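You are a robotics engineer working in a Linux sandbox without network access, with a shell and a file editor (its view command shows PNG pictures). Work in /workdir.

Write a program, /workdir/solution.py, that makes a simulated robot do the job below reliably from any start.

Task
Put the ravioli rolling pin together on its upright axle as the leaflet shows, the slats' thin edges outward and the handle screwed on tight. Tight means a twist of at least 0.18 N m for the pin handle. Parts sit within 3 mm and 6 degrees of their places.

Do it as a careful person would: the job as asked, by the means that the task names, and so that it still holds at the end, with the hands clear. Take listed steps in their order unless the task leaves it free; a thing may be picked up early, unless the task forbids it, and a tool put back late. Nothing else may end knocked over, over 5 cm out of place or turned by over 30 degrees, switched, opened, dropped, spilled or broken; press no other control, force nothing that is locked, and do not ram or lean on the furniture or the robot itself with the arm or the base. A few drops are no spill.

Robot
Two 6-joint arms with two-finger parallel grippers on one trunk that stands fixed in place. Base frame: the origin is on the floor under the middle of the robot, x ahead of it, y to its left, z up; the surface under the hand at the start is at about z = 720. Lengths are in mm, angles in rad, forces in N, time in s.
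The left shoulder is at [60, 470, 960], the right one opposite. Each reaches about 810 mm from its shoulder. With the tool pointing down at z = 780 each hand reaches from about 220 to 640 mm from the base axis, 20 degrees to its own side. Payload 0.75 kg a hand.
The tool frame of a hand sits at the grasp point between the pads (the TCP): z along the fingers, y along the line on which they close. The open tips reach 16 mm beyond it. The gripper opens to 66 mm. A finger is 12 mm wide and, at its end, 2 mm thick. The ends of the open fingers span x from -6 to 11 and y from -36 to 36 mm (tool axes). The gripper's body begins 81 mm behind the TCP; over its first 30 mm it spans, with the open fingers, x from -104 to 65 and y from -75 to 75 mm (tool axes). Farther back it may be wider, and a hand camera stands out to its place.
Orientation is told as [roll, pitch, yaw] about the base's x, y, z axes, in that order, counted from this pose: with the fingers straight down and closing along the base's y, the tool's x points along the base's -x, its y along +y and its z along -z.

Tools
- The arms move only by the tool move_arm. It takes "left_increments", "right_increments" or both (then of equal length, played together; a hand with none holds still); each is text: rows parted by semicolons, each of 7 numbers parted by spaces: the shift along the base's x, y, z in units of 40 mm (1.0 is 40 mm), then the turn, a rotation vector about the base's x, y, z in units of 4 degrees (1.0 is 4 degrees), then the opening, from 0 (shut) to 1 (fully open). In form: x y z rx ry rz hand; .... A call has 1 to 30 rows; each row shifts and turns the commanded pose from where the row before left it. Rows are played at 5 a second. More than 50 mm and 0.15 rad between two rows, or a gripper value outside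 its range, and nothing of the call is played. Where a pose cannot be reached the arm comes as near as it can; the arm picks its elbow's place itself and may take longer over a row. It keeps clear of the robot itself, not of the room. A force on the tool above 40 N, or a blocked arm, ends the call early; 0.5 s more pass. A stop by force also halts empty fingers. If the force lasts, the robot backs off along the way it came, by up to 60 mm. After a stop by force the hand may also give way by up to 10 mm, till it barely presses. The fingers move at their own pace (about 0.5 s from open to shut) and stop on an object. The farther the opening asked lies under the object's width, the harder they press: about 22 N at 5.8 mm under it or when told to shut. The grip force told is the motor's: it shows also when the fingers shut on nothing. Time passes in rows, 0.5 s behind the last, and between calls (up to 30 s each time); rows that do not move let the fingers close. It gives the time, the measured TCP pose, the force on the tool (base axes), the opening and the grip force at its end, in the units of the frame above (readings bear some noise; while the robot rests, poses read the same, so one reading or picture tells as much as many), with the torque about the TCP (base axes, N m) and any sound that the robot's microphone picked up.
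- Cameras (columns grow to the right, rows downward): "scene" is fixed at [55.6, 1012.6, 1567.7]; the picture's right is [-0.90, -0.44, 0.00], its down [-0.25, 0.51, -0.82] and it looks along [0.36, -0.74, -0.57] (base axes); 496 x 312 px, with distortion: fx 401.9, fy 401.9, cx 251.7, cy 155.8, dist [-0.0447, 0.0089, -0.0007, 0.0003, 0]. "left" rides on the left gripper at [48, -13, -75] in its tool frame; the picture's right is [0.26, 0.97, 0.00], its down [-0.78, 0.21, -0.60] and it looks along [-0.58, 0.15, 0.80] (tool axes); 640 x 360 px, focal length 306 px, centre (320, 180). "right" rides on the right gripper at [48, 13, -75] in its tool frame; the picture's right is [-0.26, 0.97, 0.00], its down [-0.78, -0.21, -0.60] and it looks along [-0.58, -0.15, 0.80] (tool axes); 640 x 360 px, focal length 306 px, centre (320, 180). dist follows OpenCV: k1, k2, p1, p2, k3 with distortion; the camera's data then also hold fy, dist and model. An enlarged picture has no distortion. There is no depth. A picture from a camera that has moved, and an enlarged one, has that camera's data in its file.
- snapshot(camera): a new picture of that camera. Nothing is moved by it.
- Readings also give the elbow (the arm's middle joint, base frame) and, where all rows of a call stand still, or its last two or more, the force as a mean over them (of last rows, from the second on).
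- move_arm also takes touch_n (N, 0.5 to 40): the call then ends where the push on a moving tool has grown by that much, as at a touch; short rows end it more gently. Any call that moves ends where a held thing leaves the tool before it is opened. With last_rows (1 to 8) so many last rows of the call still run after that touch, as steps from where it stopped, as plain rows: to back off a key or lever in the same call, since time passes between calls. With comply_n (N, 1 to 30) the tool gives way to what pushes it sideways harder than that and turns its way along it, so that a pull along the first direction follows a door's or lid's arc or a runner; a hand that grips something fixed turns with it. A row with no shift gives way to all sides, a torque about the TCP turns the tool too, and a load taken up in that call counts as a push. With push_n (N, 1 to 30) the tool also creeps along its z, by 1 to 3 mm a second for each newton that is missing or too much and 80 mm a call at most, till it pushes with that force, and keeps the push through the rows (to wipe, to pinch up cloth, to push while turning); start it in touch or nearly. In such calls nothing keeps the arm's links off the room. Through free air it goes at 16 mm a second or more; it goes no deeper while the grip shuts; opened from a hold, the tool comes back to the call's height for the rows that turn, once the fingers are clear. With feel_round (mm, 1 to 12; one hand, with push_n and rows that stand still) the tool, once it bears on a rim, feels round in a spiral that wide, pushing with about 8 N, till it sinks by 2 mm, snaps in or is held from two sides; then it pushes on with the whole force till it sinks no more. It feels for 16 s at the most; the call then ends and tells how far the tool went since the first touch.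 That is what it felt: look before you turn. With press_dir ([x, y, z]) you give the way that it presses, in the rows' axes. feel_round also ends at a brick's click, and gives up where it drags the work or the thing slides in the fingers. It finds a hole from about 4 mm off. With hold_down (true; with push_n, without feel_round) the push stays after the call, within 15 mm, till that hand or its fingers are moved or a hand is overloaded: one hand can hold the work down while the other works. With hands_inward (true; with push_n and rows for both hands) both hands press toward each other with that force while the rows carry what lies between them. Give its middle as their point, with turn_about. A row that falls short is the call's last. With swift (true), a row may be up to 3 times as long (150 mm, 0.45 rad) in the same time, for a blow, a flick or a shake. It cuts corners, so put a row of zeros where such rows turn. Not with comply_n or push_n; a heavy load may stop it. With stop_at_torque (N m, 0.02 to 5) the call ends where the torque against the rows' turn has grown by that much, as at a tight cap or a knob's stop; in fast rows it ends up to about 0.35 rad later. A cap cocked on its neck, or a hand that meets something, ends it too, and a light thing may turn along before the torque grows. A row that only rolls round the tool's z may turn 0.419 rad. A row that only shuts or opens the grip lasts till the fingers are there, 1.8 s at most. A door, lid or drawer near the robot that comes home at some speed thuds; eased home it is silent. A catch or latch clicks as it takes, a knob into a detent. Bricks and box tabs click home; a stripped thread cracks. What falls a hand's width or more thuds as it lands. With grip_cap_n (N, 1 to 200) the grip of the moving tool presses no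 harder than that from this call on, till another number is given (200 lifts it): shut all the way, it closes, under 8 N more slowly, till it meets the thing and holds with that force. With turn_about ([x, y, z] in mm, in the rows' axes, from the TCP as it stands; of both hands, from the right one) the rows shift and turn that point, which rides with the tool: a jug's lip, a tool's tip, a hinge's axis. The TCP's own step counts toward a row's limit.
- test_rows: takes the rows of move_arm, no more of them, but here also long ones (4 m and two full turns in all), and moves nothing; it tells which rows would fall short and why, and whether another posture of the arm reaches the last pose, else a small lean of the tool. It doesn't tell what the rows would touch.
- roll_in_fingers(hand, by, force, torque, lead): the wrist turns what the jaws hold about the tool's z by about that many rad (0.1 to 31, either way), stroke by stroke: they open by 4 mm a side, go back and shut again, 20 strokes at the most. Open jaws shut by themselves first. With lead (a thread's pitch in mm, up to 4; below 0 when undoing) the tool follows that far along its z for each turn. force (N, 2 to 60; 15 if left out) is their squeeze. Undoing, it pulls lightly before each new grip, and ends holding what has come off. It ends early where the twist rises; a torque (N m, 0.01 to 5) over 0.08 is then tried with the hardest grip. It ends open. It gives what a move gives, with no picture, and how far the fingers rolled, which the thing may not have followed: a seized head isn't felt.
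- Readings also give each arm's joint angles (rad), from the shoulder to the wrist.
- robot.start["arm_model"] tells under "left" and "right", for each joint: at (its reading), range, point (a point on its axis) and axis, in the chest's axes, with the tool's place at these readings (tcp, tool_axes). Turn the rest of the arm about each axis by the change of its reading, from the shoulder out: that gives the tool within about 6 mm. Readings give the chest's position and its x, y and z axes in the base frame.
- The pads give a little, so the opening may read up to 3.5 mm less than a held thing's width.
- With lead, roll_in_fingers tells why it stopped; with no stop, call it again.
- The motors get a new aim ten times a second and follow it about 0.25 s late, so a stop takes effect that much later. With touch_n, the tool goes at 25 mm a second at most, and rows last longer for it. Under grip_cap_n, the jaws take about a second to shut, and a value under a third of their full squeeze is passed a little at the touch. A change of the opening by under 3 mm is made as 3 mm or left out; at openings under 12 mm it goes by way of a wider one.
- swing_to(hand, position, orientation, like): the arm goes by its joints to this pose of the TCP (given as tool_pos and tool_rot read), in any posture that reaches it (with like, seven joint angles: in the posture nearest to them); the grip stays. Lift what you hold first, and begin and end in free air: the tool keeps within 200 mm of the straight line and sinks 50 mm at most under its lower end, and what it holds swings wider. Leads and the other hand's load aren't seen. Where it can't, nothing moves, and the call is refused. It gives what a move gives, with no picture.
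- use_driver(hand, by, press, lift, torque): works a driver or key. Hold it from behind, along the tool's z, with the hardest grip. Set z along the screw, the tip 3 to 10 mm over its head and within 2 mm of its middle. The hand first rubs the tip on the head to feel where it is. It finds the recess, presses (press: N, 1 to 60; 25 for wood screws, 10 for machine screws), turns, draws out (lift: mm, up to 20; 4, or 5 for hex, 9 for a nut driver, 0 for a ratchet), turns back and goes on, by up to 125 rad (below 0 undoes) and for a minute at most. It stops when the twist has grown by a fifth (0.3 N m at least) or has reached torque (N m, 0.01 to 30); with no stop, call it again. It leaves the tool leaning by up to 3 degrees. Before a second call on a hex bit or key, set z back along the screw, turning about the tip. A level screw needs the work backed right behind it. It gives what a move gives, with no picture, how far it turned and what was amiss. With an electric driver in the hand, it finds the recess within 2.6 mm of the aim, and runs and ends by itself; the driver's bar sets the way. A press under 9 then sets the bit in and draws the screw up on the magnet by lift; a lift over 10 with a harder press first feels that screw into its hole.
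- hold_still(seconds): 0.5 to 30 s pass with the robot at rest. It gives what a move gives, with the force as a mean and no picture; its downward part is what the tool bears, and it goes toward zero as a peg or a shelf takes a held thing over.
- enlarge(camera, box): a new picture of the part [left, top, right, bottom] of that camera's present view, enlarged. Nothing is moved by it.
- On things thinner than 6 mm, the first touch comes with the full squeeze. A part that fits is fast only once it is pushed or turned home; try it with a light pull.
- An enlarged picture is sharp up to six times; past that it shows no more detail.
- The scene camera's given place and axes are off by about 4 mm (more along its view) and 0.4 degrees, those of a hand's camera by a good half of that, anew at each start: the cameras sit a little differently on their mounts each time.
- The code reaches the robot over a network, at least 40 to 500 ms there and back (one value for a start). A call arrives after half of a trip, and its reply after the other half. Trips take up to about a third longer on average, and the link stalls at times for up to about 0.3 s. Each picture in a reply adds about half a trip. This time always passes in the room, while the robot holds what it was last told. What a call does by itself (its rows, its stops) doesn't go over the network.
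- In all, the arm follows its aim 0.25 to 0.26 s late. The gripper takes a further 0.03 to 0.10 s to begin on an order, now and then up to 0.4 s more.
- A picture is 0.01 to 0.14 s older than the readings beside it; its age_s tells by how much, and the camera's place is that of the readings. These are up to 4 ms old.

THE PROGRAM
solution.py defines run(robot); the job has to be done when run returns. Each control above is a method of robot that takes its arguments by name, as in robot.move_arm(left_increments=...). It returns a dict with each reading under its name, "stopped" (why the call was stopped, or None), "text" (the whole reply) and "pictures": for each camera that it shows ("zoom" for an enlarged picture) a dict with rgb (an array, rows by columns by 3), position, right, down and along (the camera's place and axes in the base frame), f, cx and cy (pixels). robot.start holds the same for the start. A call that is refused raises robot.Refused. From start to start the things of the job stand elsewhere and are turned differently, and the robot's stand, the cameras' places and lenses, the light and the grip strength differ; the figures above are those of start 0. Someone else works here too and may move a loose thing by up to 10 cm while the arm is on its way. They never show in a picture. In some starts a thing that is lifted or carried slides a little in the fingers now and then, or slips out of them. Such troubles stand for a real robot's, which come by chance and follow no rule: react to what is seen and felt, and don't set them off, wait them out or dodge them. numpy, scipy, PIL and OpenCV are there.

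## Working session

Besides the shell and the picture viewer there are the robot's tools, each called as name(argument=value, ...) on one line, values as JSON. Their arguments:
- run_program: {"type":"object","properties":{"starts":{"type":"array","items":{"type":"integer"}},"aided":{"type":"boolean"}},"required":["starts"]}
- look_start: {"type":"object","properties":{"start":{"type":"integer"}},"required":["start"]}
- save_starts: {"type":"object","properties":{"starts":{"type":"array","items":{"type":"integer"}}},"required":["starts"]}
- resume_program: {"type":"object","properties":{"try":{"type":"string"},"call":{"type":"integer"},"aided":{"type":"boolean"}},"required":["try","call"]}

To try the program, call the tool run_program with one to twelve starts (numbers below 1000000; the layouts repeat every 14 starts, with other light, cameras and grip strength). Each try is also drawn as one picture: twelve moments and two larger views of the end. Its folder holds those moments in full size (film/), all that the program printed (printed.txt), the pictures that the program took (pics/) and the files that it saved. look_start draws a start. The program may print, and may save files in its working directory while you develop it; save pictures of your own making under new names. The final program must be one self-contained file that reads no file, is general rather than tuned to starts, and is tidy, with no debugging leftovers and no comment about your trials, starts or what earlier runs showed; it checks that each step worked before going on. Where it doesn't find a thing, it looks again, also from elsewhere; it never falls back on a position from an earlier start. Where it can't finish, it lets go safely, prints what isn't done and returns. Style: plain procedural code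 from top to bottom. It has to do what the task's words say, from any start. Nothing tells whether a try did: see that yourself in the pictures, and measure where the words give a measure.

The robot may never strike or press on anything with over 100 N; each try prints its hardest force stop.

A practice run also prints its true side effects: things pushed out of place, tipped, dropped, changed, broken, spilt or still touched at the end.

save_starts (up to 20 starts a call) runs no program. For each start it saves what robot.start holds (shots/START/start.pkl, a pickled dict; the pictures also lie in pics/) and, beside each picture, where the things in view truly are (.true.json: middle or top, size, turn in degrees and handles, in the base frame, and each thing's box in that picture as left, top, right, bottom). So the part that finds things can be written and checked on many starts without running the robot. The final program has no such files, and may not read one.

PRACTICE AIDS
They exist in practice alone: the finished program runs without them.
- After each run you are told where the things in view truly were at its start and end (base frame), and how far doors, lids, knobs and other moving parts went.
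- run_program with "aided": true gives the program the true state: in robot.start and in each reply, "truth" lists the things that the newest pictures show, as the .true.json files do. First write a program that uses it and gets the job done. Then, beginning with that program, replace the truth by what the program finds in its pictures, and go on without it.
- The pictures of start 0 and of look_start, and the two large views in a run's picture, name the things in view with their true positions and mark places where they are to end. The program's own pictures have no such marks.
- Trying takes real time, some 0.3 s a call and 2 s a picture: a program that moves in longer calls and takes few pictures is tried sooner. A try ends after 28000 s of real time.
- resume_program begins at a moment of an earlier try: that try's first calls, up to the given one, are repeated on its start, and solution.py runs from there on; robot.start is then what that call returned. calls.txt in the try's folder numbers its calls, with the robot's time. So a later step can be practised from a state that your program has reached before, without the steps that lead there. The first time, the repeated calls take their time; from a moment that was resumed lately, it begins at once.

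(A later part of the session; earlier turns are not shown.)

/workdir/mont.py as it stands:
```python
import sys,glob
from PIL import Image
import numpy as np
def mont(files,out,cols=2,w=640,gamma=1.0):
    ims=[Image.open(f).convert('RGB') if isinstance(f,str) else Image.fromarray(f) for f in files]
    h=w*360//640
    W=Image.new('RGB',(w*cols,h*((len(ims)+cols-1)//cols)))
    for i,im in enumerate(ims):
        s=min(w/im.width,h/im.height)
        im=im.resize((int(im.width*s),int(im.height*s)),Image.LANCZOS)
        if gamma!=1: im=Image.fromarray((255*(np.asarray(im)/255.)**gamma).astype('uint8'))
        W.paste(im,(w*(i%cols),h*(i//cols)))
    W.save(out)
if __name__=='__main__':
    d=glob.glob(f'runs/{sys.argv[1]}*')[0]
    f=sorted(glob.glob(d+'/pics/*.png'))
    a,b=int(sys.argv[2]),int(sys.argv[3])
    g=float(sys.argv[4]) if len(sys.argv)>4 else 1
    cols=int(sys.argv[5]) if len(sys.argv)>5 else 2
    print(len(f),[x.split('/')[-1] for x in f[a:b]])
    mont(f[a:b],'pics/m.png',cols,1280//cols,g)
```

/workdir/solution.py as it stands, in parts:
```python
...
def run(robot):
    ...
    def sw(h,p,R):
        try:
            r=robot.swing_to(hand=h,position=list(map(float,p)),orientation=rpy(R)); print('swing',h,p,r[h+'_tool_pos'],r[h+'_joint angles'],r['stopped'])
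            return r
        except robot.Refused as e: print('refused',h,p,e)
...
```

```bash
cd /workdir
cat > dev/p1_geom.py <<'E'
import itertools

import cv2
import numpy as np
from scipy.spatial.transform import Rotation

# ---------------------------------------------------------------- poses (4 x 4, mm and rad)

UP = np.array([0.0, 0.0, 1.0])
TOOL_DOWN = np.diag([-1.0, 1.0, -1.0])


def pose(position=(0, 0, 0), axes=np.eye(3)):
    result = np.eye(4)
    result[:3, :3], result[:3, 3] = axes, position
    return result


def turn(axis, angle):
    """Rotation matrices about axis 0, 1 or 2; angle may be an array."""
    result = np.zeros(np.shape(angle) + (3, 3))
    a, b = (axis + 1) % 3, (axis + 2) % 3
    result[..., axis, axis] = 1
    result[..., a, a] = result[..., b, b] = np.cos(angle)
    result[..., b, a] = np.sin(angle)
    result[..., a, b] = -np.sin(angle)
    return result


def inverse(frame):
    return pose(-frame[:3, :3].T @ frame[:3, 3], frame[:3, :3].T)


def carry(frame, points):
    return np.asarray(points, float) @ frame[:3, :3].T + frame[:3, 3]


def nudge(frame, step):
    """The frame shifted by step[:3] and turned by step[3:], in its own axes."""
    return frame @ pose(step[:3], cv2.Rodrigues(np.array(step[3:], float))[0])


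def offset(frame, other):
    """The step that nudges frame onto other."""
    between = inverse(frame) @ other
    return np.r_[between[:3, 3], Rotation.from_matrix(between[:3, :3]).as_rotvec()]


def shifted(frame, shift):
    return pose(frame[:3, 3] + shift, frame[:3, :3])


def unit(vectors):
    return vectors / (np.linalg.norm(vectors, axis=-1, keepdims=True) + 1e-12)


def tool_axes(azimuth, lean, camera_above):
    """Tool axes that lean from straight down toward an azimuth, the jaws closing level."""
    return turn(2, azimuth) @ turn(1, np.pi - lean) @ turn(2, np.pi * camera_above)

E
cat > dev/p2_shapes.py <<'E'
# ---------------------------------------------------------------- shapes of the parts


def loft(rings):
    """A surface through rings of points: up the outside, then down the inside.

    It holds each edge with the normals of its two faces, and triangles to test what it hides.
    A flat band may be any polygon with holes: its triangles carry signs that cancel outside it.
    """
    rings = np.array(rings, float)
    ahead = np.roll(rings, -1, axis=1)
    a, b, c, d = rings[:-1], ahead[:-1], ahead[1:], rings[1:]
    normals = np.cross(c - a, d - b)
    flat = np.ptp(np.concatenate([a, d], axis=1)[..., 2], axis=1) < 1e-9
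    normals[flat] = normals[flat].sum(axis=1, keepdims=True) * UP
    normals = unit(normals)
    count = len(normals) - (not np.allclose(rings[0], rings[-1]))
    edges = np.concatenate([
        np.stack([a, d, normals, np.roll(normals, 1, axis=1)], axis=2),
        np.stack([d, c, normals, np.roll(normals, -1, axis=0)], axis=2)[:count]]).reshape(-1, 4, 3)
    faces = np.concatenate([np.stack([a, b, c, normals], axis=2), np.stack([a, c, d, normals], axis=2)]).reshape(-1, 4, 3)
    area = np.einsum("ij,ij->i", np.cross(faces[:, 1] - faces[:, 0], faces[:, 2] - faces[:, 0]), faces[:, 3])
    real = (np.linalg.norm(edges[:, 1] - edges[:, 0], axis=1) > 1e-6) & (np.einsum("ij,ij->i", edges[:, 2], edges[:, 3]) < 0.99999)
    return {"edges": edges[real], "faces": faces[abs(area) > 1e-6], "signs": np.sign(area[abs(area) > 1e-6])}


def joined(*shapes):
    return {key: np.concatenate([shape[key] for shape in shapes]) for key in shapes[0]}


def ring(outline, z):
    return np.c_[np.array(outline, float), np.full(len(outline), z)]


def fourfold(quarter):
    return np.vstack([np.array(quarter, float) @ turn(2, k * np.pi / 2)[:2, :2].T for k in range(4)])


def circle(radius, count=32):
    angles = np.arange(count) * 2 * np.pi / count
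    return radius * np.c_[np.cos(angles), np.sin(angles)]


def lathe(profile):
    return loft([ring(circle(radius), z) for radius, z in profile])


def prism(levels):
    """A closed solid through (outline, z) levels."""
    middle = [np.tile(np.mean(levels[i][0], axis=0), (len(levels[i][0]), 1)) for i in (0, -1)]
    return loft([ring(middle[0], levels[0][1])] + [ring(*level) for level in levels] + [ring(middle[1], levels[-1][1])])


def disc_shape():
    arc = np.linspace(0.092, np.pi / 2 - 0.092, 8)
    rim = fourfold(np.vstack([[(15.2, -5.8), (15.2, 5.8)], 29 * np.c_[np.cos(arc), np.sin(arc)]]))
    hole = fourfold(np.c_[np.full(10, 7.15), np.linspace(-7.15, 7.15, 11)[:-1]])
    return loft([ring(rim, -4), ring(rim, 4), ring(hole, 4), ring(hole, -4), ring(rim, -4)])


def slat_shape():
    body = [(-7, -5.5), (7, -2), (7, 2), (-7, 5.5)]
    end = [(-5.3, -4), (5.3, -1.1), (5.3, 1.1), (-5.3, 4)]
    return prism([(end, -75.8), (body, -70.3), (body, 70.3), (end, 75.8)])


def axle_shape():
    shaft = fourfold([(6.75, -6.1), (6.75, 6.1)])
    return joined(
        lathe([(0, 0), (50, 0), (50, 8), (25, 8), (25, 55), (15, 55), (15, 75), (12, 82), (15, 88), (29, 88), (29, 96), (0, 96)]),
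        prism([(shaft, 96), (shaft, 251), (shaft * 0.74, 255)]),
        lathe([(0, 255), (4, 255), (4, 269), (3, 270), (0, 270)]))


SHAPES = {
    "disc": disc_shape(),
    "slat": slat_shape(),
    "axle": axle_shape(),
    "sleeve": lathe([(14, -20), (14, 20), (9.5, 20), (9.5, -20), (14, -20)]),
    "collar": lathe([(29, -4), (29, 4), (9.5, 4), (9.5, -4), (29, -4)]),
    "handle": lathe([(0, -40), (15, -40), (15, -38), (11.5, -28), (14, -10), (14, 30), (11, 40), (0, 40)]),
    "holder": prism([(fourfold([(50, 50)]), 0), (fourfold([(50, 50)]), 55)]),
}

E
cat > dev/p3_edges.py <<'E'
# ---------------------------------------------------------------- fitting shapes to pictures


def prepare(picture):
    """A picture with what the fits need: its colours, and how much warmer than grey they are."""
    rgb = cv2.GaussianBlur(picture["rgb"].astype(np.float32) / 255, (0, 0), 0.8)
    level = rgb.mean(axis=2)
    warmth = (rgb[..., 0] - rgb[..., 2]) / (3 * level + 0.12)
    return {"rgb": rgb, "level": level, "warmth": warmth, "f": picture["f"],
            "centre": np.array([picture["cx"], picture["cy"]]) - 0.5, "size": np.array(level.shape[::-1]),
            "read": pose(picture["position"], Rotation.from_matrix(
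                np.array([picture["right"], picture["down"], picture["along"]]).T).as_matrix())}


def project(view, points):
    return points[..., :2] / np.maximum(points[..., 2:], 1.0) * view["f"] + view["centre"]


def sample(image, pixels):
    flat = pixels.reshape(len(pixels), -1, 2).astype(np.float32)
    values = cv2.remap(image, flat, None, cv2.INTER_LINEAR, borderMode=cv2.BORDER_REPLICATE)
    return values.reshape(pixels.shape[:-1] + image.shape[2:])


def hidden(points, shape, frame):
    """Which points (camera axes) lie behind a shape that stands at frame."""
    eye = inverse(frame)[:3, 3]
    facing = np.einsum("ij,ij->i", eye - shape["faces"][:, 0], shape["faces"][:, 3]) > 1e-6
    corners = carry(frame, shape["faces"][facing, :3])
    if len(corners) == 0:
        return np.zeros(len(points), bool)
    nearer = points - 0.3 * unit(points)
    shares = (np.linalg.inv(corners.transpose(0, 2, 1)).reshape(-1, 3) @ nearer.T).reshape(len(corners), 3, -1)
    behind = (shares.min(axis=1) > 0) & (shares.sum(axis=1) > 1)
    return shape["signs"][facing] @ behind > 0.5


def outline(view, shape, frame, blockers=(), count=260):
    """Points on the visible edges of a shape, their directions, and which are on its silhouette.

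    On the silhouette the direction is such that edge_normals points away from the shape.
    """
    start, end, first, second = shape["edges"].transpose(1, 0, 2)
    sight = inverse(frame)[:3, 3] - start
    front = np.c_[np.einsum("ij,ij->i", sight, first), np.einsum("ij,ij->i", sight, second)] > 0
    rim = front[:, 0] != front[:, 1]
    used = rim | (front[:, 0] & (np.einsum("ij,ij->i", first, second) < 0.8))
    start, end, rim, outward = start[used], end[used], rim[used], (first + second)[used]
    lengths = np.r_[0, np.cumsum(np.linalg.norm(np.cross(end - start, unit(sight[used])), axis=1) + 1e-9)]
    places = np.interp((np.arange(6 * count) + 0.5) * lengths[-1] / (6 * count), lengths, np.arange(len(lengths)))
    index = places.astype(int)
    points = start[index] + (places - index)[:, None] * (end - start)[index]
    pixels = project(view, carry(frame, points))
    keep = np.flatnonzero(((pixels > 3) & (pixels < view["size"] - 4)).all(axis=1) & (carry(frame, points)[:, 2] > 15))
    keep = keep[::max(1, len(keep) // count)]
    for other, where in [(shape, frame), *blockers]:
        keep = keep[~hidden(carry(frame, points[keep]), other, where)]
    index = index[keep]
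    along = unit(end - start)[index]
    along *= np.sign(np.einsum("ij,ij->i", np.cross(along, sight[used][index]), outward[index]) + 1e-12)[:, None]
    return points[keep], along, rim[index]


def edge_normals(view, frame, points, along):
    pixels = project(view, carry(frame, points))
    tangent = unit(project(view, carry(frame, points + 0.1 * along)) - pixels)
    return pixels, np.c_[-tangent[:, 1], tangent[:, 0]]


def edge_strength(view, pixels, normals, rim, span):
    """How much the picture looks like a part's edge across these pixels (0 to 1).

    pixels is edges x trials x 2. A silhouette counts more where the inside is the warmer side.
    """
    inner, outer = pixels - span * normals[:, None], pixels + span * normals[:, None]
    levels = sample(view["level"], inner), sample(view["level"], outer)
    contrast = abs(levels[0] - levels[1]) / (levels[0] + levels[1] + 0.1)
    warmer = sample(view["warmth"], inner) - sample(view["warmth"], outer)
    wooden = np.clip((sample(view["warmth"], inner) - view.get("grey", 0)) / 0.06, 0.1, 1)
    return wooden * np.tanh(4 * contrast + np.where(rim[:, None], 8 * np.maximum(warmer, 0), 0))


def best_shift(view, pixels, normals, rim, reach):
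    """The shift of the edges within reach pixels that matches the picture best, and its score."""
    step = max(1.0, reach / 9)
    best, score = np.zeros(2), 0
    while True:
        grid = np.arange(-reach, reach + 1e-6, step)
        shifts = best + np.stack(np.meshgrid(grid, grid), axis=-1).reshape(-1, 2)
        scores = edge_strength(view, pixels[:, None] + shifts, normals, rim, max(1.5, step)).mean(axis=0)
        weighed = scores * (1 - 0.08 * (np.linalg.norm(shifts - best, axis=1) / reach) ** 2)
        best, score = shifts[weighed.argmax()], scores[weighed.argmax()]
        if step <= 1.5:
            return best, score
        reach, step = 1.5 * step, step / 2


def edge_candidates(view, pixels, normals, rim, reach):
    """The four strongest edges across each pixel: their distances along the normal, and strengths."""
    steps = np.arange(-reach - 2, reach + 3)
    line = pixels[:, None] + steps[:, None] * normals[:, None]
    aside = 1.3 * normals[:, None, ::-1] * [1, -1]
    colours = sum(sample(view["rgb"], line + k * aside) for k in (-1, 0, 1))
    slope = np.linalg.norm(colours[:, 2:] - colours[:, :-2], axis=2)
    left, middle, right = slope[:, :-2], slope[:, 1:-1], slope[:, 2:]
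    peak = (middle > left) & (middle >= right)
    strength = peak * edge_strength(view, line[:, 2:-2], normals, rim, 2.0)
    places = steps[2:-2] + peak * 0.5 * (left - right) / np.minimum(left - 2 * middle + right, -1e-9)
    order = np.argsort(-strength, axis=1)[:, :4]
    return np.take_along_axis(places, order, 1), np.take_along_axis(strength, order, 1)


def pixel_slopes(view, frame, points):
    """How the pixels of points move with a nudge of their frame: points x 2 x 6."""
    seen = carry(frame, points)
    lens = np.zeros((len(points), 2, 3))
    lens[:, 0, 0] = lens[:, 1, 1] = 1
    lens[:, :, 2] = -seen[:, :2] / seen[:, 2:]
    lens = (lens * view["f"] / seen[:, 2, None, None]) @ frame[:3, :3]
    return np.concatenate([lens, np.cross(points[:, None], lens)], axis=2)


def fit_shape(view, shape, guess, spread, blockers=()):
    """Fit a shape (at guess in camera axes, with that covariance) to the edges in a picture.

    Gives its pose, what the edges alone tell (information and pull about that pose) and the
    share of its visible edges that were found; None where too little of it is in view.
    """
    points, along, rim = outline(view, shape, guess, blockers)
    if len(points) < 25:
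        return None
    prior = np.linalg.inv(spread)
    slopes = pixel_slopes(view, guess, points)
    doubt = np.sqrt(np.einsum("nij,jk,nik->n", slopes, spread, slopes).mean() / 2)
    pixels, normals = edge_normals(view, guess, points, along)
    shift, _ = best_shift(view, pixels, normals, rim, float(np.clip(3 * doubt, 3, 150)))
    mean = slopes.mean(axis=0)
    frame = nudge(guess, spread @ mean.T @ np.linalg.solve(mean @ spread @ mean.T + np.eye(2), shift))
    scale = view["f"] / np.median(carry(guess, points)[:, 2])
    grain = 0.45 + 0.035 * scale
    for width in np.geomspace(max(2.0, min(doubt, 0.9 * scale)), 1.6 * grain, 5):
        points, along, rim = outline(view, shape, frame, blockers)
        if len(points) < 25:
            return None
        origin, normals = edge_normals(view, frame, points, along)
        places, strength = edge_candidates(view, origin, normals, rim, int(2.5 * width) + 2)
        for _ in range(4):
            moved = np.einsum("ij,ij->i", project(view, carry(frame, points)) - origin, normals)
            misses = places - moved[:, None]
            support = strength / (1 + (misses / width) ** 2) ** 2
            miss = np.take_along_axis(misses, support.argmax(axis=1)[:, None], 1)[:, 0]
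            support = support.max(axis=1)
            rows = np.einsum("ni,nij->nj", normals, pixel_slopes(view, frame, points))
            weights = support / grain ** 2 * min(1, 30 / len(points))
            information, pull = rows.T @ (weights[:, None] * rows), rows.T @ (weights * miss)
            step = np.linalg.solve(information + prior, pull + prior @ offset(frame, guess))
            frame = nudge(frame, step)
    found = (support > 0.12) & (abs(miss) < 1.5 * width)
    return {"frame": frame, "information": information, "pull": pull - information @ step,
            "share": found.mean(), "count": len(points)}

E
cat > dev/viz.py <<'E'
import json,glob,pickle,sys,time
from PIL import Image
def load(path):
    c=json.load(open(path.replace('.png','.json'))); c['rgb']=np.asarray(Image.open(path).convert('RGB')); return c
def draw(view,items,scale=1,gamma=.7,img=None):
    im=(255*np.clip(view['rgb'],0,1)**gamma).astype('uint8') if img is None else img
    if img is None and scale!=1: im=cv2.resize(im,None,fx=scale,fy=scale,interpolation=cv2.INTER_CUBIC)
    for k,(shape,frame,col) in enumerate(items):
        p,a,r=outline(view,shape,frame,count=400)
        for u in (project(view,carry(frame,p))+.5)*scale-.5: cv2.circle(im,(int(round(u[0]*16)),int(round(u[1]*16))),8,col,-1,cv2.LINE_AA,4)
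    return im
np.set_printoptions(precision=2,suppress=True,linewidth=200)
sys.path.insert(0,'/workdir')
from mont import mont
E
cat > dev/t1.py <<'E'
for f in ['p1_geom','p2_shapes','p3_edges','viz']: exec(open(f'/workdir/dev/{f}.py').read())
S=np.diag(np.r_[[6,6,4],np.radians([3,3,3])]**2)
out=[]
for n,kind,p,yaw in [('061_left','axle',[535,20,720],0),('062_zoom','axle',[535,20,720],0),('063_zoom','axle',[535,20,720],0),('066_left','axle',[535,20,720],0),('081_zoom','sleeve',[562,340,740],0),('093_zoom','disc',[343,-105,724],101)]:
    v=prepare(load(f'runs/007_start0/pics/{n}.png'))
    g=inverse(v['read'])@pose(p,turn(2,np.radians(yaw)))
    # camera doubt
    J=np.array([offset(g,inverse(nudge(np.eye(4),e*1e-4))@g)/1e-4 for e in np.eye(6)]).T
    t=time.time(); r=fit_shape(v,SHAPES[kind],g,J@S@J.T); 
    print(n,r['share'],r['count'],offset(v['read'],pose(p,turn(2,np.radians(yaw)))@inverse(r['frame']))*[1,1,1,57.3,57.3,57.3],time.time()-t)
    out.append(draw(v,[(SHAPES[kind],r['frame'],(0,255,0))]))
mont(out,'pics/m.png')
E
python3 dev/t1.py
```

```text
061_left 0.42142857142857143 140 [ 0.75 -3.55  7.29 -0.71 -0.22  0.46] 0.02075052261352539
062_zoom 0.24675324675324675 154 [14.53 -3.64 -0.02 -0.16 -1.8   2.02] 0.02315831184387207
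063_zoom 0.35658914728682173 129 [2.2  1.44 5.74 0.08 0.24 0.79] 0.019875288009643555
066_left 0.3137254901960784 204 [ 4.62 -1.23  2.91  0.66  3.04  0.16] 0.023462295532226562
081_zoom 0.8142292490118577 253 [-0.44 -2.29  6.71 -0.91  3.2   1.94] 0.020167112350463867
093_zoom 0.924901185770751 253 [ 4.26 -0.75 -1.95 -0.22  1.71 -1.89] 0.019611597061157227
```

View /workdir/pics/m.png

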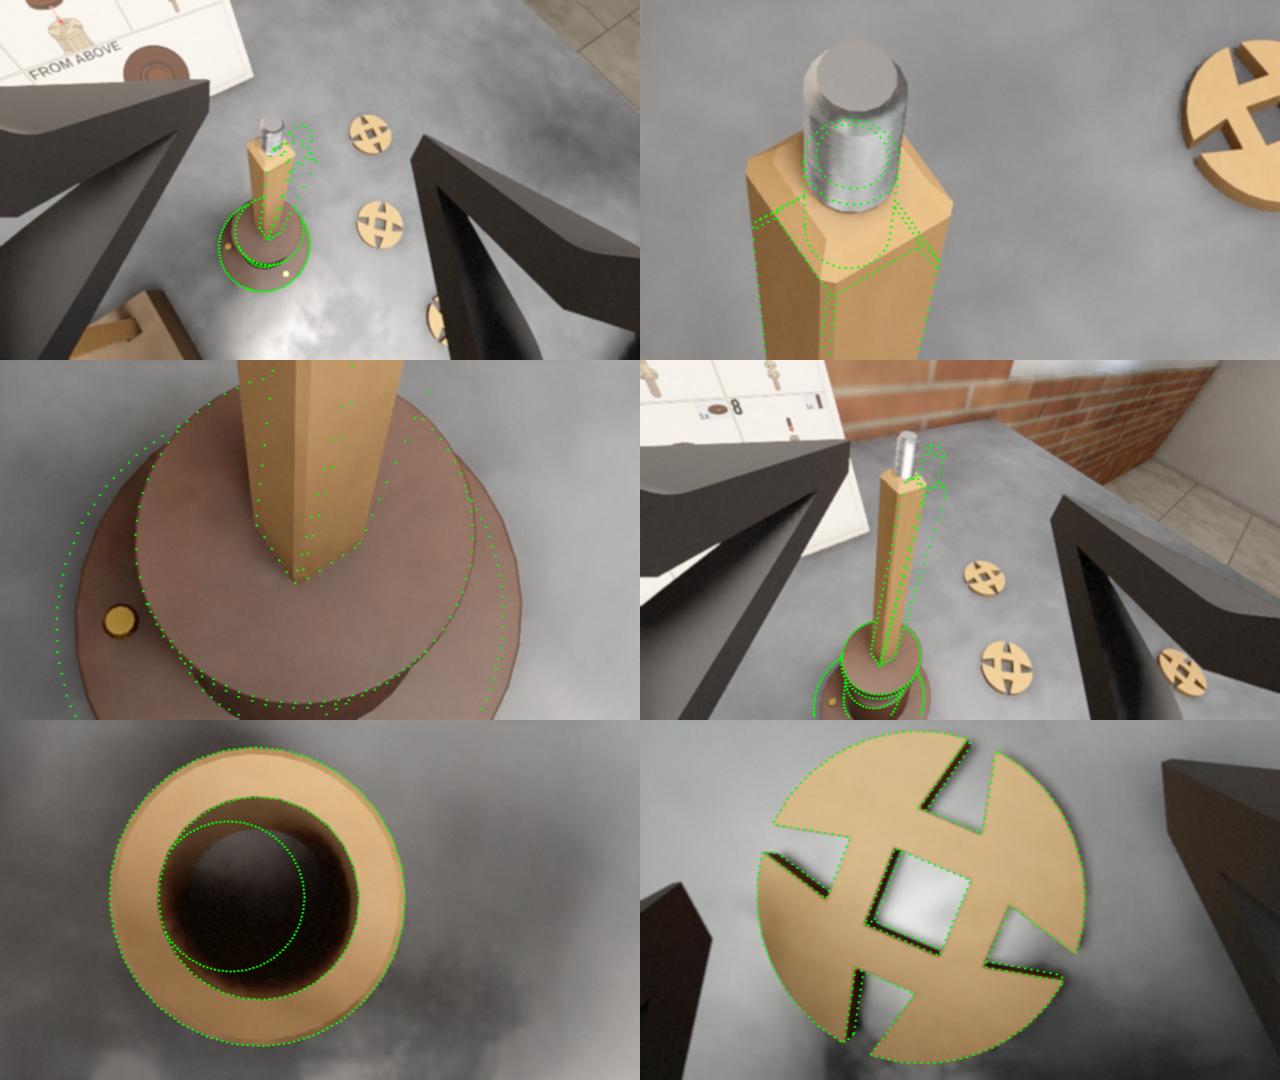

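```bash
cd /workdir; python3 - <<'E'
s=open('dev/p3_edges.py').read()
a=s.index('def best_shift'); b=s.index('def edge_candidates')
s=s[:a]+'''def search_pose(view, frame, spread, points, along, rim):
    """The nudge within a covariance that lays the edges best on the picture, from coarse to fine."""
    few = slice(None, None, max(1, len(points) // 70))
    pixels, normals = edge_normals(view, frame, points[few], along[few])
    root = np.linalg.cholesky(spread)
    slopes = pixel_slopes(view, frame, points[few]) @ root
    _, sizes, axes = np.linalg.svd(np.einsum("ni,nij->nj", normals, slopes), full_matrices=False)
    sizes, slopes = sizes / np.sqrt(len(pixels)) + 1e-9, slopes @ axes.T
    span = max(1.5, 0.45 * sizes[:2].mean())
    trials = np.vstack([np.zeros(6), 1.3 * DICE.normal(size=(int(np.clip(150 * np.prod(1 + sizes / span), 200, 5000)), 6))])
    trials *= sizes > 0.3 * span
    while True:
        scores = edge_strength(view, pixels[:, None] + (slopes @ trials.T).transpose(0, 2, 1), normals, rim[few], span)
        order = np.argsort(0.003 * (trials ** 2).sum(axis=1) - scores.mean(axis=0))
        if span <= 1.5:
            return root @ axes.T @ trials[order[0]]
        span = max(1.5, 0.7 * span)
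        trials = np.repeat(trials[order[:40]], 25, axis=0)
        trials[np.arange(1000) % 25 > 0] += DICE.normal(size=(960, 6)) * np.minimum(0.5, 0.6 * span / sizes)


'''+s[b:]
a=s.index('    slopes = pixel_slopes(view, guess, points)\n    doubt'); b=s.index('    scale = view')
s=s[:a]+'''    frame = nudge(guess, search_pose(view, guess, spread, points, along, rim))
'''+s[b:]
s=s.replace("np.geomspace(max(2.0, min(doubt, 0.9 * scale)), 1.6 * grain, 5)","np.geomspace(2 + 0.3 * scale, 1.6 * grain, 4)")
s=s.replace("fitting shapes to pictures\n\n","fitting shapes to pictures\n\nDICE = np.random.default_rng(0)\n\n")
open('dev/p3_edges.py','w').write(s)
E
python3 dev/t1.py
cat > dev/t2.py <<'E'
for f in ['p1_geom','p2_shapes','p3_edges','viz']: exec(open(f'/workdir/dev/{f}.py').read())
out=[]
for s in [4,8,7,13]:
    c=pickle.load(open(f'shots/{s}/start.pkl','rb'))['pictures']['scene']
    R=np.array([c['right'],c['down'],c['along']])
    im=cv2.resize((255*(c['rgb']/255)**.5).astype('uint8'),None,fx=2,fy=2,interpolation=cv2.INTER_CUBIC)
    def pr(P): return cv2.projectPoints((np.array(P,float)-c['position'])@R.T,np.zeros(3),np.zeros(3),np.array([[c['f'],0,c['cx']],[0,c['f'],c['cy']],[0,0,1]]),c['dist'])[0][:,0]*2
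    for x,z,col in [(200,720,(0,255,0)),(160,833,(255,0,0)),(730,720,(0,255,255))]:
        for u in pr([(x,y,z) for y in range(-700,701,50)]): cv2.circle(im,tuple(map(int,u)),2,col,-1)
    out.append(im)
mont(out,'pics/m2.png',2,700)
E
python3 dev/t2.py
```

```text
061_left 0.7241379310344828 145 [11.41  1.44  9.41 -0.46 -1.52  2.97] 0.05988955497741699
062_zoom 0.22784810126582278 158 [15.42 -2.    2.86  0.19 -2.39  2.13] 0.05787301063537598
063_zoom 0.7121212121212122 132 [11.89  0.84  9.91 -0.4  -1.84  1.91] 0.10062432289123535
066_left 0.7083333333333334 168 [14.    0.6   8.94 -0.29  1.82  4.01] 0.05542898178100586
081_zoom 0.9230769230769231 260 [10.3   0.49  7.73  0.39 -2.3   2.02] 0.0607454776763916
093_zoom 0.9169960474308301 253 [ 4.27 -0.82 -1.95 -0.25  1.71 -1.89] 0.0619814395904541
```

View /workdir/pics/m2.png

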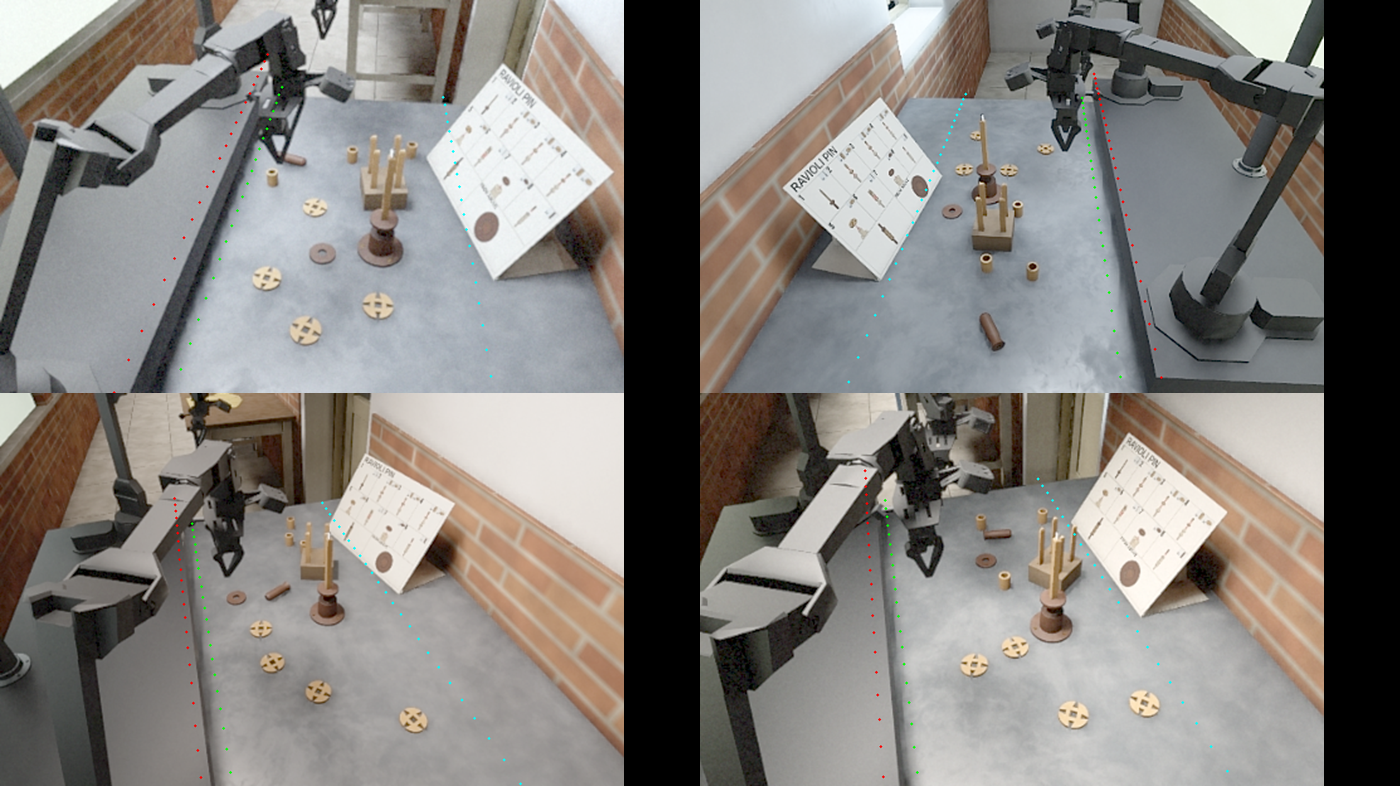

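```bash
cd /workdir
cat > dev/p4_arm.py <<'E'
# ---------------------------------------------------------------- the arms' geometry

HANDS = ("left", "right")
UPPER_ARM, FOREARM, WRIST = np.array([60.0, 0.0, 300.0]), 300.0, 200.0
TABLE = 720.0
OPEN = 66.0
ARMS = {}


def forward(hand, joints):
    """Tool poses, and elbows, for joint angles (... x 6)."""
    q, mirror = np.moveaxis(np.asarray(joints, float), -1, 0), ARMS[hand]["mirror"]
    axes = turn(2, mirror * q[0]) @ turn(1, q[1])
    elbow = ARMS[hand]["shoulder"] + axes @ UPPER_ARM
    axes = axes @ turn(1, q[2])
    wrist = elbow + FOREARM * axes[..., 2]
    axes = axes @ turn(2, mirror * q[3]) @ turn(1, q[4]) @ turn(2, mirror * q[5])
    tools = np.zeros(axes.shape[:-2] + (4, 4))
    tools[..., :3, :3], tools[..., :3, 3], tools[..., 3, 3] = axes, wrist + WRIST * axes[..., 2], 1
    return tools, elbow


def postures(hand, tool):
    """Both sets of joint angles that give a tool pose, whatever the joints' limits; none out of reach."""
    mirror, upper = ARMS[hand]["mirror"], np.linalg.norm(UPPER_ARM)
    wrist = tool[:3, 3] - WRIST * tool[:3, 2] - ARMS[hand]["shoulder"]
    cosine = (wrist @ wrist - upper ** 2 - FOREARM ** 2) / (2 * upper * FOREARM)
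    if abs(cosine) >= 1:
        return []
    bend, crank, waist = np.arccos(cosine), np.arctan2(UPPER_ARM[0], UPPER_ARM[2]), np.arctan2(wrist[1], wrist[0])
    raised = np.arctan2(np.hypot(*wrist[:2]), wrist[2]) - np.arctan2(FOREARM * np.sin(bend), upper + FOREARM * cosine)
    rest = (turn(2, waist) @ turn(1, raised + bend)).T @ tool[:3, :3]
    return [np.array([mirror * waist, raised - crank, bend + crank,
                      mirror * np.arctan2(side * rest[1, 2], side * rest[0, 2]),
                      side * np.arccos(np.clip(rest[2, 2], -1, 1)),
                      mirror * np.arctan2(side * rest[2, 1], -side * rest[2, 0])]) for side in (1, -1)]


def nearest_posture(hand, tool, like):
    """The joint angles for a tool pose that follow on from like; None out of reach."""
    options = [like + (q - like + np.pi) % (2 * np.pi) - np.pi for q in postures(hand, tool)]
    return min(options, key=lambda q: abs(q - like).sum(), default=None)


def joint_room(hand, joints):
    """How far the joints are from their limits and from a stretched elbow."""
    limits = ARMS[hand]["limits"]
    return np.minimum(np.minimum(joints - limits[:, 0], limits[:, 1] - joints).min(axis=-1), joints[..., 2] - 0.35)


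def joint_slopes(hand, joints):
    """The nudge of the tool for each joint's turn: 6 x 6."""
    tool = forward(hand, joints)[0]
    return np.array([offset(tool, other) for other in forward(hand, joints + 1e-5 * np.eye(6))[0]]).T / 1e-5


# ---------------------------------------------------------------- keeping clear of things

# Balls (x, y, z, radius) in the tool's axes; a finger's y counts from its pad.
FINGER_BALLS = np.array([(-4.5, 1.5, 14.5, 1.5), (4.5, 1.5, 14.5, 1.5), (-4, 2.5, 7, 2.5), (6, 2.5, 7, 2.5), (-4, 4, -2, 4), (7, 4, -2, 4),
                         (-6, 6, -14, 6), (9, 6, -14, 6), (-9, 8, -28, 8), (12, 8, -28, 8), (-12, 11, -45, 11), (15, 11, -45, 11),
                         (-13, 14, -65, 14), (15, 14, -65, 14)])
BODY_BALLS = np.array([(x, y, -96, 17) for x in (-12, 12) for y in (-60, -36, -12, 12, 36, 60)]
                      + [(-83, y, -108, 26) for y in (-10, 10)] + [(-45, 0, -125, 18), (35, 0, -105, 14), (52, 0, -88, 19)]
                      + [(0, 0, z, 36) for z in (-130, -165, -200)], float)

# Upright rounded blocks (half x, half y, rounding, bottom, top) in a thing's own axes.
BLOCKS = {
    "disc": [(0, 0, 29, -4, 4)],
    "collar": [(0, 0, 29, -4, 4)],
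    "sleeve": [(0, 0, 14, -20, 20)],
    "handle": [(0, 0, 15, -40, 40)],
    "slat": [(7, 5.5, 0, -76, 76)],
    "holder": [(50, 50, 0, 0, 55)],
    "axle": [(0, 0, 50, 0, 8), (0, 0, 29, 0, 96), (6.7, 6.7, 0, 0, 255), (0, 0, 4, 0, 270)],
}


def block_distance(points, block):
    half_x, half_y, rounding, bottom, top = block
    aside = np.hypot(np.maximum(abs(points[..., 0]) - half_x, 0), np.maximum(abs(points[..., 1]) - half_y, 0)) - rounding
    beyond = np.maximum(bottom - points[..., 2], points[..., 2] - top)
    return np.where((aside > 0) & (beyond > 0), np.hypot(aside, beyond), np.maximum(aside, beyond))


def hand_balls(gap):
    fingers = FINGER_BALLS + [0, gap / 2, 0, 0]
    return np.vstack([fingers, fingers * [1, -1, 1, 1], BODY_BALLS])


def arm_balls(hand, joints, balls):
    """Centres (... x n x 3) and radii of the balls that ride on the tool and of the arm's links."""
    tools, elbow = forward(hand, joints)
    riding = balls[:, :3] @ np.swapaxes(tools[..., :3, :3], -1, -2) + tools[..., None, :3, 3]
    wrist = tools[..., :3, 3] - WRIST * tools[..., :3, 2]
    links = [wrist + share * (elbow - wrist) for share in np.linspace(0.12, 1, 7)]
    return np.concatenate([riding, np.stack(links, axis=-2)], axis=-2), np.r_[balls[:, 3], np.full(7, 38.0)]


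def room_distance(points):
    """Distance to the table, the robot's platform and bases, and the leaning leaflet and wall."""
    x, y, z = np.moveaxis(points, -1, 0)
    platform = np.hypot(np.maximum(x - 185, 0), np.maximum(z - 838, 0))
    bases = [block_distance(points - arm["shoulder"], (0, 0, 75, -130, 40)) for arm in ARMS.values()]
    leaflet = np.minimum(np.maximum(0.8 * (715 - x) + 0.6 * (z - TABLE), z - 1000), 900 - x)
    return np.minimum.reduce([z - TABLE, platform, leaflet, *bases])

E
cat > dev/e3.py <<'E'
import pickle
class Rec:
    def __init__(s,robot): s.r=robot; s.start=robot.start; s.Refused=robot.Refused; s.log=[('start',{},robot.start)]
    def __getattr__(s,n):
        def f(**k):
            r=getattr(s.r,n)(**k); s.log.append((n,k,r)); return r
        return f
def run(robot):
    robot=Rec(robot); rng=np.random.default_rng(1)
    Q={}
    for h in HANDS:
        m=robot.start['arm_model'][h]
        ARMS[h]=dict(mirror=m['axis'][0][2],shoulder=np.array(m['point'][1])+[0,0,960],limits=np.delete(np.array(m['range']),2,0)); Q[h]=np.delete(np.array(m['at']),2)
    def clear(h,q):
        c,r=arm_balls(h,q,hand_balls(66)); d=room_distance(c)
        for b in [(0,0,40,720,990)]: d=np.minimum(d,block_distance(c-[535,45,0],b))
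        d=np.minimum(d,c[...,2]-885)
        return (d-r).min()
    def ok(h,a,b): return clear(h,a+(b-a)*np.linspace(0,1,30)[:,None])>35
    def hop(h,q):
        M=forward(h,q)[0]
        r=robot.swing_to(hand=h,position=M[:3,3].tolist(),orientation=Rotation.from_matrix(M[:3,:3]@TOOL_DOWN).as_euler('xyz').tolist(),like=np.insert(q,2,0).tolist())
        m=np.delete(r[h+'_joint angles'],2)
        if abs(m-q).max()>.08 or r['stopped']: print('off',h,q.round(2),m,r['stopped'])
    def go(h,q):
        n=int(np.ceil(abs(q-Q[h]).max()/1.0)); a=Q[h]
        for i in range(1,n+1): hop(h,a+(q-a)*i/n)
        Q[h]=q
    def jog(h,d):
        M=forward(h,Q[h])[0];N=forward(h,Q[h]+d)[0];Q[h]=Q[h]+d
        row=np.r_[(N[:3,3]-M[:3,3])/40,np.degrees(Rotation.from_matrix(N[:3,:3]@M[:3,:3].T).as_rotvec())/4]/3
        r=robot.move_arm(**{h+'_increments':';'.join([' '.join('%.5f'%x for x in row)+' 1']*3+['0 0 0 0 0 0 1']*2)}); robot.log[-1][1]['q']=Q[h]
    park=np.array([-0.2,-0.6,1.7,0,1.6,0])
    for h in HANDS: go(h,np.r_[Q[h][0],-0.3,1.3,Q[h][3:]]); go(h,park)
    robot.enlarge(camera='scene',box=[100,60,400,250])
    for h in HANDS:
        k=0
        while k<18:
            sg=1 if h=='left' else -1
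            p=np.array([rng.uniform(280,560),sg*rng.uniform(-60,350),rng.uniform(930,1130)])
            M=pose(p,tool_axes(rng.uniform(-2,2)-sg*.7,rng.uniform(0,1.5),rng.random()<.7))
            cam=carry(M,[48,0,-75]); al=M[:3,:3]@[-.58,-.15*-sg,.8]
            d=np.array([500,40,780])-cam
            if al@d/np.linalg.norm(d)<.93: continue
            qs=[q for q in postures(h,M) if joint_room(h,q)>.15 and abs(q[4])>.3 and ok(h,Q[h],q)]
            if not qs: continue
            go(h,qs[rng.integers(len(qs))]); k+=1
            if k%6==0:
                for s in (1,-1):
                    jog(h,s*np.full(6,.04)); jog(h,-s*np.full(6,.04)); robot.snapshot(camera=h)
                    r=robot.hold_still(seconds=4)
            else: robot.snapshot(camera=h)
        for i in range(100):
            v=(Q[h]+park)/2+rng.normal(size=6)*.01*i
            if joint_room(h,v)>.1 and ok(h,Q[h],v) and ok(h,v,park): break
        go(h,v); go(h,park)
    # fingers against the wall
    for h,sg in [('left',1),('right',-1)]:
        go(h,postures(h,pose([480,sg*400,1200],tool_axes(0,1.2,False)))[0])
        for g in (1,.6,.3,0):
            robot.move_arm(**{h+'_increments':';'.join(['0 0 0 0 0 0 %f'%g]*4)}); robot.snapshot(camera=h)
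    pickle.dump(robot.log,open('log.pkl','wb'))
    print([t for t in robot.log[-1][2].get('truth',[]) if t['name']=='leaflet'])
E
cat dev/p1_geom.py dev/p4_arm.py dev/e3.py > solution.py
```

```text
(no output)
```

run_program(starts=[0,4,8], aided=true)

```text
start 0: the program ran to its end; ended at 389 s after 207 calls; force stops 0; side effects: none; picture: runs/008_start0/film.png
truly, at the start (base frame, mm): notched disc middle [579.0, -175.0, 724.0], turned 169.0 degrees; spacer sleeve middle [251.0, 324.0, 740.0], turned 158.0 degrees; notched disc middle [343.0, -105.0, 724.0], turned 101.0 degrees; spacer sleeve middle [562.0, 340.0, 740.0], turned -32.0 degrees; notched disc middle [329.0, -289.0, 724.0], turned -2.0 degrees; spacer sleeve middle [676.0, 270.0, 740.0], turned 97.0 degrees; notched disc middle [476.0, -106.0, 724.0], turned -47.0 degrees; long slat middle [477.0, 208.0, 804.0], turned -180.0 degrees; long slat middle [533.0, 208.0, 804.0], turned -180.0 degrees; long slat middle [477.0, 152.0, 804.0], turned -180.0 degrees; long slat middle [533.0, 152.0, 804.0], turned -180.0 degrees; end collar middle [670.0, 119.0, 724.0], turned 34.0 degrees; pin handle middle [351.0, 142.0, 734.0], turned 177.0 degrees; pin axle middle [535.0, 20.0, 859.0], turned -90.0 degrees; slat holder middle [505.0, 180.0, 747.0], turned -90.0 degrees
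truly, at the end (base frame, mm): notched disc middle [579.0, -175.0, 724.0], turned 169.0 degrees; spacer sleeve middle [251.0, 324.0, 740.0], turned 158.0 degrees; notched disc middle [343.0, -105.0, 724.0], turned 101.0 degrees; spacer sleeve middle [562.0, 340.0, 740.0], turned -32.0 degrees; notched disc middle [329.0, -289.0, 724.0], turned -2.0 degrees; spacer sleeve middle [676.0, 270.0, 740.0], turned 97.0 degrees; notched disc middle [476.0, -106.0, 724.0], turned -47.0 degrees; long slat middle [477.0, 208.0, 804.0], turned -180.0 degrees; long slat middle [533.0, 208.0, 804.0], turned -180.0 degrees; long slat middle [477.0, 152.0, 804.0], turned -180.0 degrees; long slat middle [533.0, 152.0, 804.0], turned -180.0 degrees; end collar middle [670.0, 119.0, 724.0], turned 34.0 degrees; pin handle middle [351.0, 142.0, 734.0], turned 177.0 degrees
[]

start 4: the program ran to its end; ended at 332 s after 207 calls; force stops 0; side effects: none; picture: runs/008_start4/film.png
truly, at the start (base frame, mm): notched disc middle [378.0, 134.0, 724.0], turned -108.0 degrees; spacer sleeve middle [455.0, 332.0, 740.0], turned 3.0 degrees; notched disc middle [306.0, -89.0, 724.0], turned 80.0 degrees; spacer sleeve middle [612.0, 372.0, 740.0], turned 21.0 degrees; notched disc middle [533.0, -130.0, 724.0], turned -179.0 degrees; spacer sleeve middle [261.0, 213.0, 740.0], turned 9.0 degrees; notched disc middle [401.0, -200.0, 724.0], turned 162.0 degrees; long slat middle [504.0, 219.0, 804.0], turned -172.0 degrees; long slat middle [559.0, 227.0, 804.0], turned -172.0 degrees; long slat middle [512.0, 164.0, 804.0], turned -172.0 degrees; long slat middle [568.0, 172.0, 804.0], turned -172.0 degrees; end collar middle [411.0, -8.0, 724.0], turned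 -1.0 degrees; pin handle middle [294.0, 305.0, 734.0], turned -14.0 degrees; pin axle middle [535.0, 20.0, 859.0], turned -90.0 degrees; slat holder middle [536.0, 196.0, 747.0], turned -82.0 degrees
truly, at the end (base frame, mm): notched disc middle [378.0, 134.0, 724.0], turned -108.0 degrees; spacer sleeve middle [455.0, 332.0, 740.0], turned 3.0 degrees; notched disc middle [306.0, -89.0, 724.0], turned 80.0 degrees; spacer sleeve middle [612.0, 372.0, 740.0], turned 21.0 degrees; notched disc middle [533.0, -130.0, 724.0], turned -179.0 degrees; spacer sleeve middle [261.0, 213.0, 740.0], turned 9.0 degrees; notched disc middle [401.0, -200.0, 724.0], turned 162.0 degrees; long slat middle [504.0, 219.0, 804.0], turned -172.0 degrees; long slat middle [559.0, 227.0, 804.0], turned -172.0 degrees; long slat middle [512.0, 164.0, 804.0], turned -172.0 degrees; long slat middle [568.0, 172.0, 804.0], turned -172.0 degrees; end collar middle [411.0, -8.0, 724.0], turned -1.0 degrees; pin handle middle [294.0, 305.0, 734.0], turned -14.0 degrees
[]

start 8: the program ran to its end; ended at 310 s after 207 calls; force stops 0; side effects: none; picture: runs/008_start8/film.png
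truly, at the start (base frame, mm): notched disc middle [363.0, -234.0, 724.0], turned 46.0 degrees; spacer sleeve middle [438.0, 105.0, 740.0], turned -133.0 degrees; notched disc middle [481.0, -100.0, 724.0], turned -96.0 degrees; spacer sleeve middle [389.0, 322.0, 740.0], turned 76.0 degrees; notched disc middle [614.0, -311.0, 724.0], turned 171.0 degrees; spacer sleeve middle [501.0, 305.0, 740.0], turned -69.0 degrees; notched disc middle [628.0, -96.0, 724.0], turned -81.0 degrees; long slat middle [466.0, 224.0, 804.0], turned 180.0 degrees; long slat middle [522.0, 224.0, 804.0], turned 180.0 degrees; long slat middle [466.0, 168.0, 804.0], turned 180.0 degrees; long slat middle [522.0, 168.0, 804.0], turned 180.0 degrees; end collar middle [628.0, 107.0, 724.0], turned -32.0 degrees; pin handle middle [470.0, 477.0, 734.0], turned -60.0 degrees; pin axle middle [535.0, 20.0, 859.0], turned -90.0 degrees; slat holder middle [494.0, 196.0, 747.0], turned -90.0 degrees
truly, at the end (base frame, mm): notched disc middle [363.0, -234.0, 724.0], turned 46.0 degrees; spacer sleeve middle [438.0, 105.0, 740.0], turned -133.0 degrees; notched disc middle [481.0, -100.0, 724.0], turned -96.0 degrees; spacer sleeve middle [389.0, 322.0, 740.0], turned 76.0 degrees; notched disc middle [614.0, -311.0, 724.0], turned 171.0 degrees; spacer sleeve middle [501.0, 305.0, 740.0], turned -69.0 degrees; notched disc middle [628.0, -96.0, 724.0], turned -81.0 degrees; long slat middle [466.0, 224.0, 804.0], turned 180.0 degrees; long slat middle [522.0, 224.0, 804.0], turned 180.0 degrees; long slat middle [466.0, 168.0, 804.0], turned 180.0 degrees; long slat middle [522.0, 168.0, 804.0], turned 180.0 degrees; end collar middle [628.0, 107.0, 724.0], turned -32.0 degrees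; pin handle middle [470.0, 477.0, 734.0], turned -60.0 degrees
off left [0.87 0.79 0.62 1.06 0.08 0.16] [0.867 0.801 0.632 0.97  0.089 0.241] None
off left [ 0.59  0.26  1.18  1.53  0.01 -0.05] [0.581 0.274 1.196 1.431 0.014 0.054] None
[]
```

```bash
cd /workdir; cat > dev/t3.py <<'E'
for f in ['p1_geom','p2_shapes','p3_edges','p4_arm','viz']: exec(open(f'/workdir/dev/{f}.py').read())
def moved(shape,M):
    s={k:v.copy() for k,v in shape.items()}
    s['edges'][:,:2]=carry(M,s['edges'][:,:2]); s['edges'][:,2:]=s['edges'][:,2:]@M[:3,:3].T
    s['faces'][:,:3]=carry(M,s['faces'][:,:3]); s['faces'][:,3]=s['faces'][:,3]@M[:3,:3].T
    return s
KIND={'notched disc':'disc','spacer sleeve':'sleeve','long slat':'slat','end collar':'collar','pin handle':'handle','pin axle':'axle','slat holder':'holder'}
def truth(s):
    T={}
    for c in ['scene','left','right']:
        for t in json.load(open(f'/workdir/shots/{s}/pics/000_{c}.true.json'))['things']: T[(t['name'],tuple(t['centre']))]=t
    out=[]
    for t in T.values():
        k=KIND.get(t['name']); p=np.array(t['centre']); R=turn(2,np.radians(t['yaw']))
        if k is None: continue
        if k in('axle','holder'): p[2]=720
        if k=='handle': R=R@turn(1,np.radians(t['tilt']))
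        out.append((k,pose(p,R)))
    return out
def setup(start):
    for h in HANDS:
        m=start['arm_model'][h]
        ARMS[h]=dict(mirror=m['axis'][0][2],shoulder=np.array(m['point'][1])+[0,0,960],limits=np.delete(np.array(m['range']),2,0))
def tp(r,h): return pose(r[h+'_tool_pos'],Rotation.from_euler('xyz',r[h+'_tool_rot']).as_matrix()@TOOL_DOWN)
if __name__=='__main__':
  res={};ims=[]
  for s in [0,4,8]:
    log=pickle.load(open(f'runs/008_start{s}/log.pkl','rb')); setup(log[0][2])
    sc=joined(*[moved(SHAPES[k],M) for k,M in truth(s) if k!='handle'])
    mount={h:inverse(tp(log[0][2],h))@prepare(log[0][2]['pictures'][h])['read'] for h in HANDS}
    print(s,[(h,mount[h][:3].round(3).tolist()) for h in HANDS])
    for i,(n,k,r) in enumerate(log):
        if 'left_joint angles' in r: last=r
        if n!='snapshot': continue
        h=k['camera']
        if i>len(log)-22: continue
        v=prepare(r['pictures'][h]); v['grey']=np.median(v['warmth'][v['level']>.25])
        g=inverse(v['read']); sp=np.diag(np.r_[[8,8,8],np.radians([3,3,3])]**2)
        best=None
        for it in range(5):
            J=np.array([offset(g,inverse(nudge(np.eye(4),e*1e-4))@g)/1e-4 for e in np.eye(6)]).T
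            f=fit_shape(v,sc,g,J@sp@J.T)
            if f and (best is None or f['share']>best['share']): best=f
        if best is None: continue
        q=nearest_posture(h,v['read']@inverse(mount[h]),np.delete(last[h+'_joint angles'],2))
        res.setdefault((s,h),[]).append(dict(q=q,read=v['read'],true=inverse(best['frame']),share=best['share'],info=best['information'],mount=mount[h],i=i,force=last[h+'_force']))
        if s==0 and len(ims)<6: ims.append(draw(v,[(sc,best['frame'],(0,255,0))]))
  pickle.dump(res,open('dev/cal.pkl','wb')); mont(ims,'pics/m.png')
  for k,L in res.items(): print(k,np.array([l['share'] for l in L]))
E
python3 dev/t3.py
```

```text
0 [('left', [[0.257, -0.775, -0.577, 48.1], [0.966, 0.206, 0.154, -13.754], [-0.0, -0.597, 0.802, -74.84]]), ('right', [[-0.256, -0.776, -0.576, 47.327], [0.967, -0.205, -0.152, 12.025], [-0.0, -0.596, 0.803, -74.266]])]
4 [('left', [[0.256, -0.777, -0.576, 48.209], [0.967, 0.205, 0.153, -12.768], [-0.001, -0.596, 0.803, -75.189]]), ('right', [[-0.256, -0.775, -0.577, 48.22], [0.967, -0.205, -0.154, 12.266], [0.001, -0.597, 0.802, -74.151]])]
8 [('left', [[0.255, -0.776, -0.576, 47.71], [0.967, 0.205, 0.152, -11.945], [-0.0, -0.596, 0.803, -74.688]]), ('right', [[-0.257, -0.776, -0.576, 48.072], [0.966, -0.206, -0.154, 12.779], [0.0, -0.596, 0.803, -74.308]])]
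(0, 'left') [0.74 0.53 0.55 0.73 0.49 0.82 0.78 0.68 0.58 0.75 0.55 0.8  0.72 0.73 0.79 0.7  0.7  0.58 0.85 0.58 0.59]
(0, 'right') [0.78 0.56 0.61 0.76 0.77 0.55 0.59 0.52 0.51 0.81 0.82 0.69 0.71 0.75 0.74 0.83 0.71 0.66 0.76 0.68 0.63]
(4, 'left') [0.68 0.55 0.58 0.81 0.55 0.79 0.74 0.68 0.74 0.73 0.63 0.67 0.67 0.7  0.79 0.73 0.67 0.53 0.82 0.67 0.67]
(4, 'right') [0.68 0.59 0.52 0.68 0.75 0.55 0.58 0.51 0.55 0.78 0.77 0.71 0.67 0.71 0.75 0.8  0.69 0.76 0.7  0.66 0.66]
(8, 'left') [0.79 0.55 0.56 0.76 0.67 0.74 0.77 0.62 0.49 0.66 0.57 0.83 0.8  0.77 0.8  0.68 0.65 0.56 0.8  0.65 0.66]
(8, 'right') [0.67 0.56 0.55 0.63 0.79 0.62 0.69 0.51 0.58 0.77 0.77 0.65 0.73 0.78 0.69 0.77 0.76 0.75 0.7  0.66 0.65]
```

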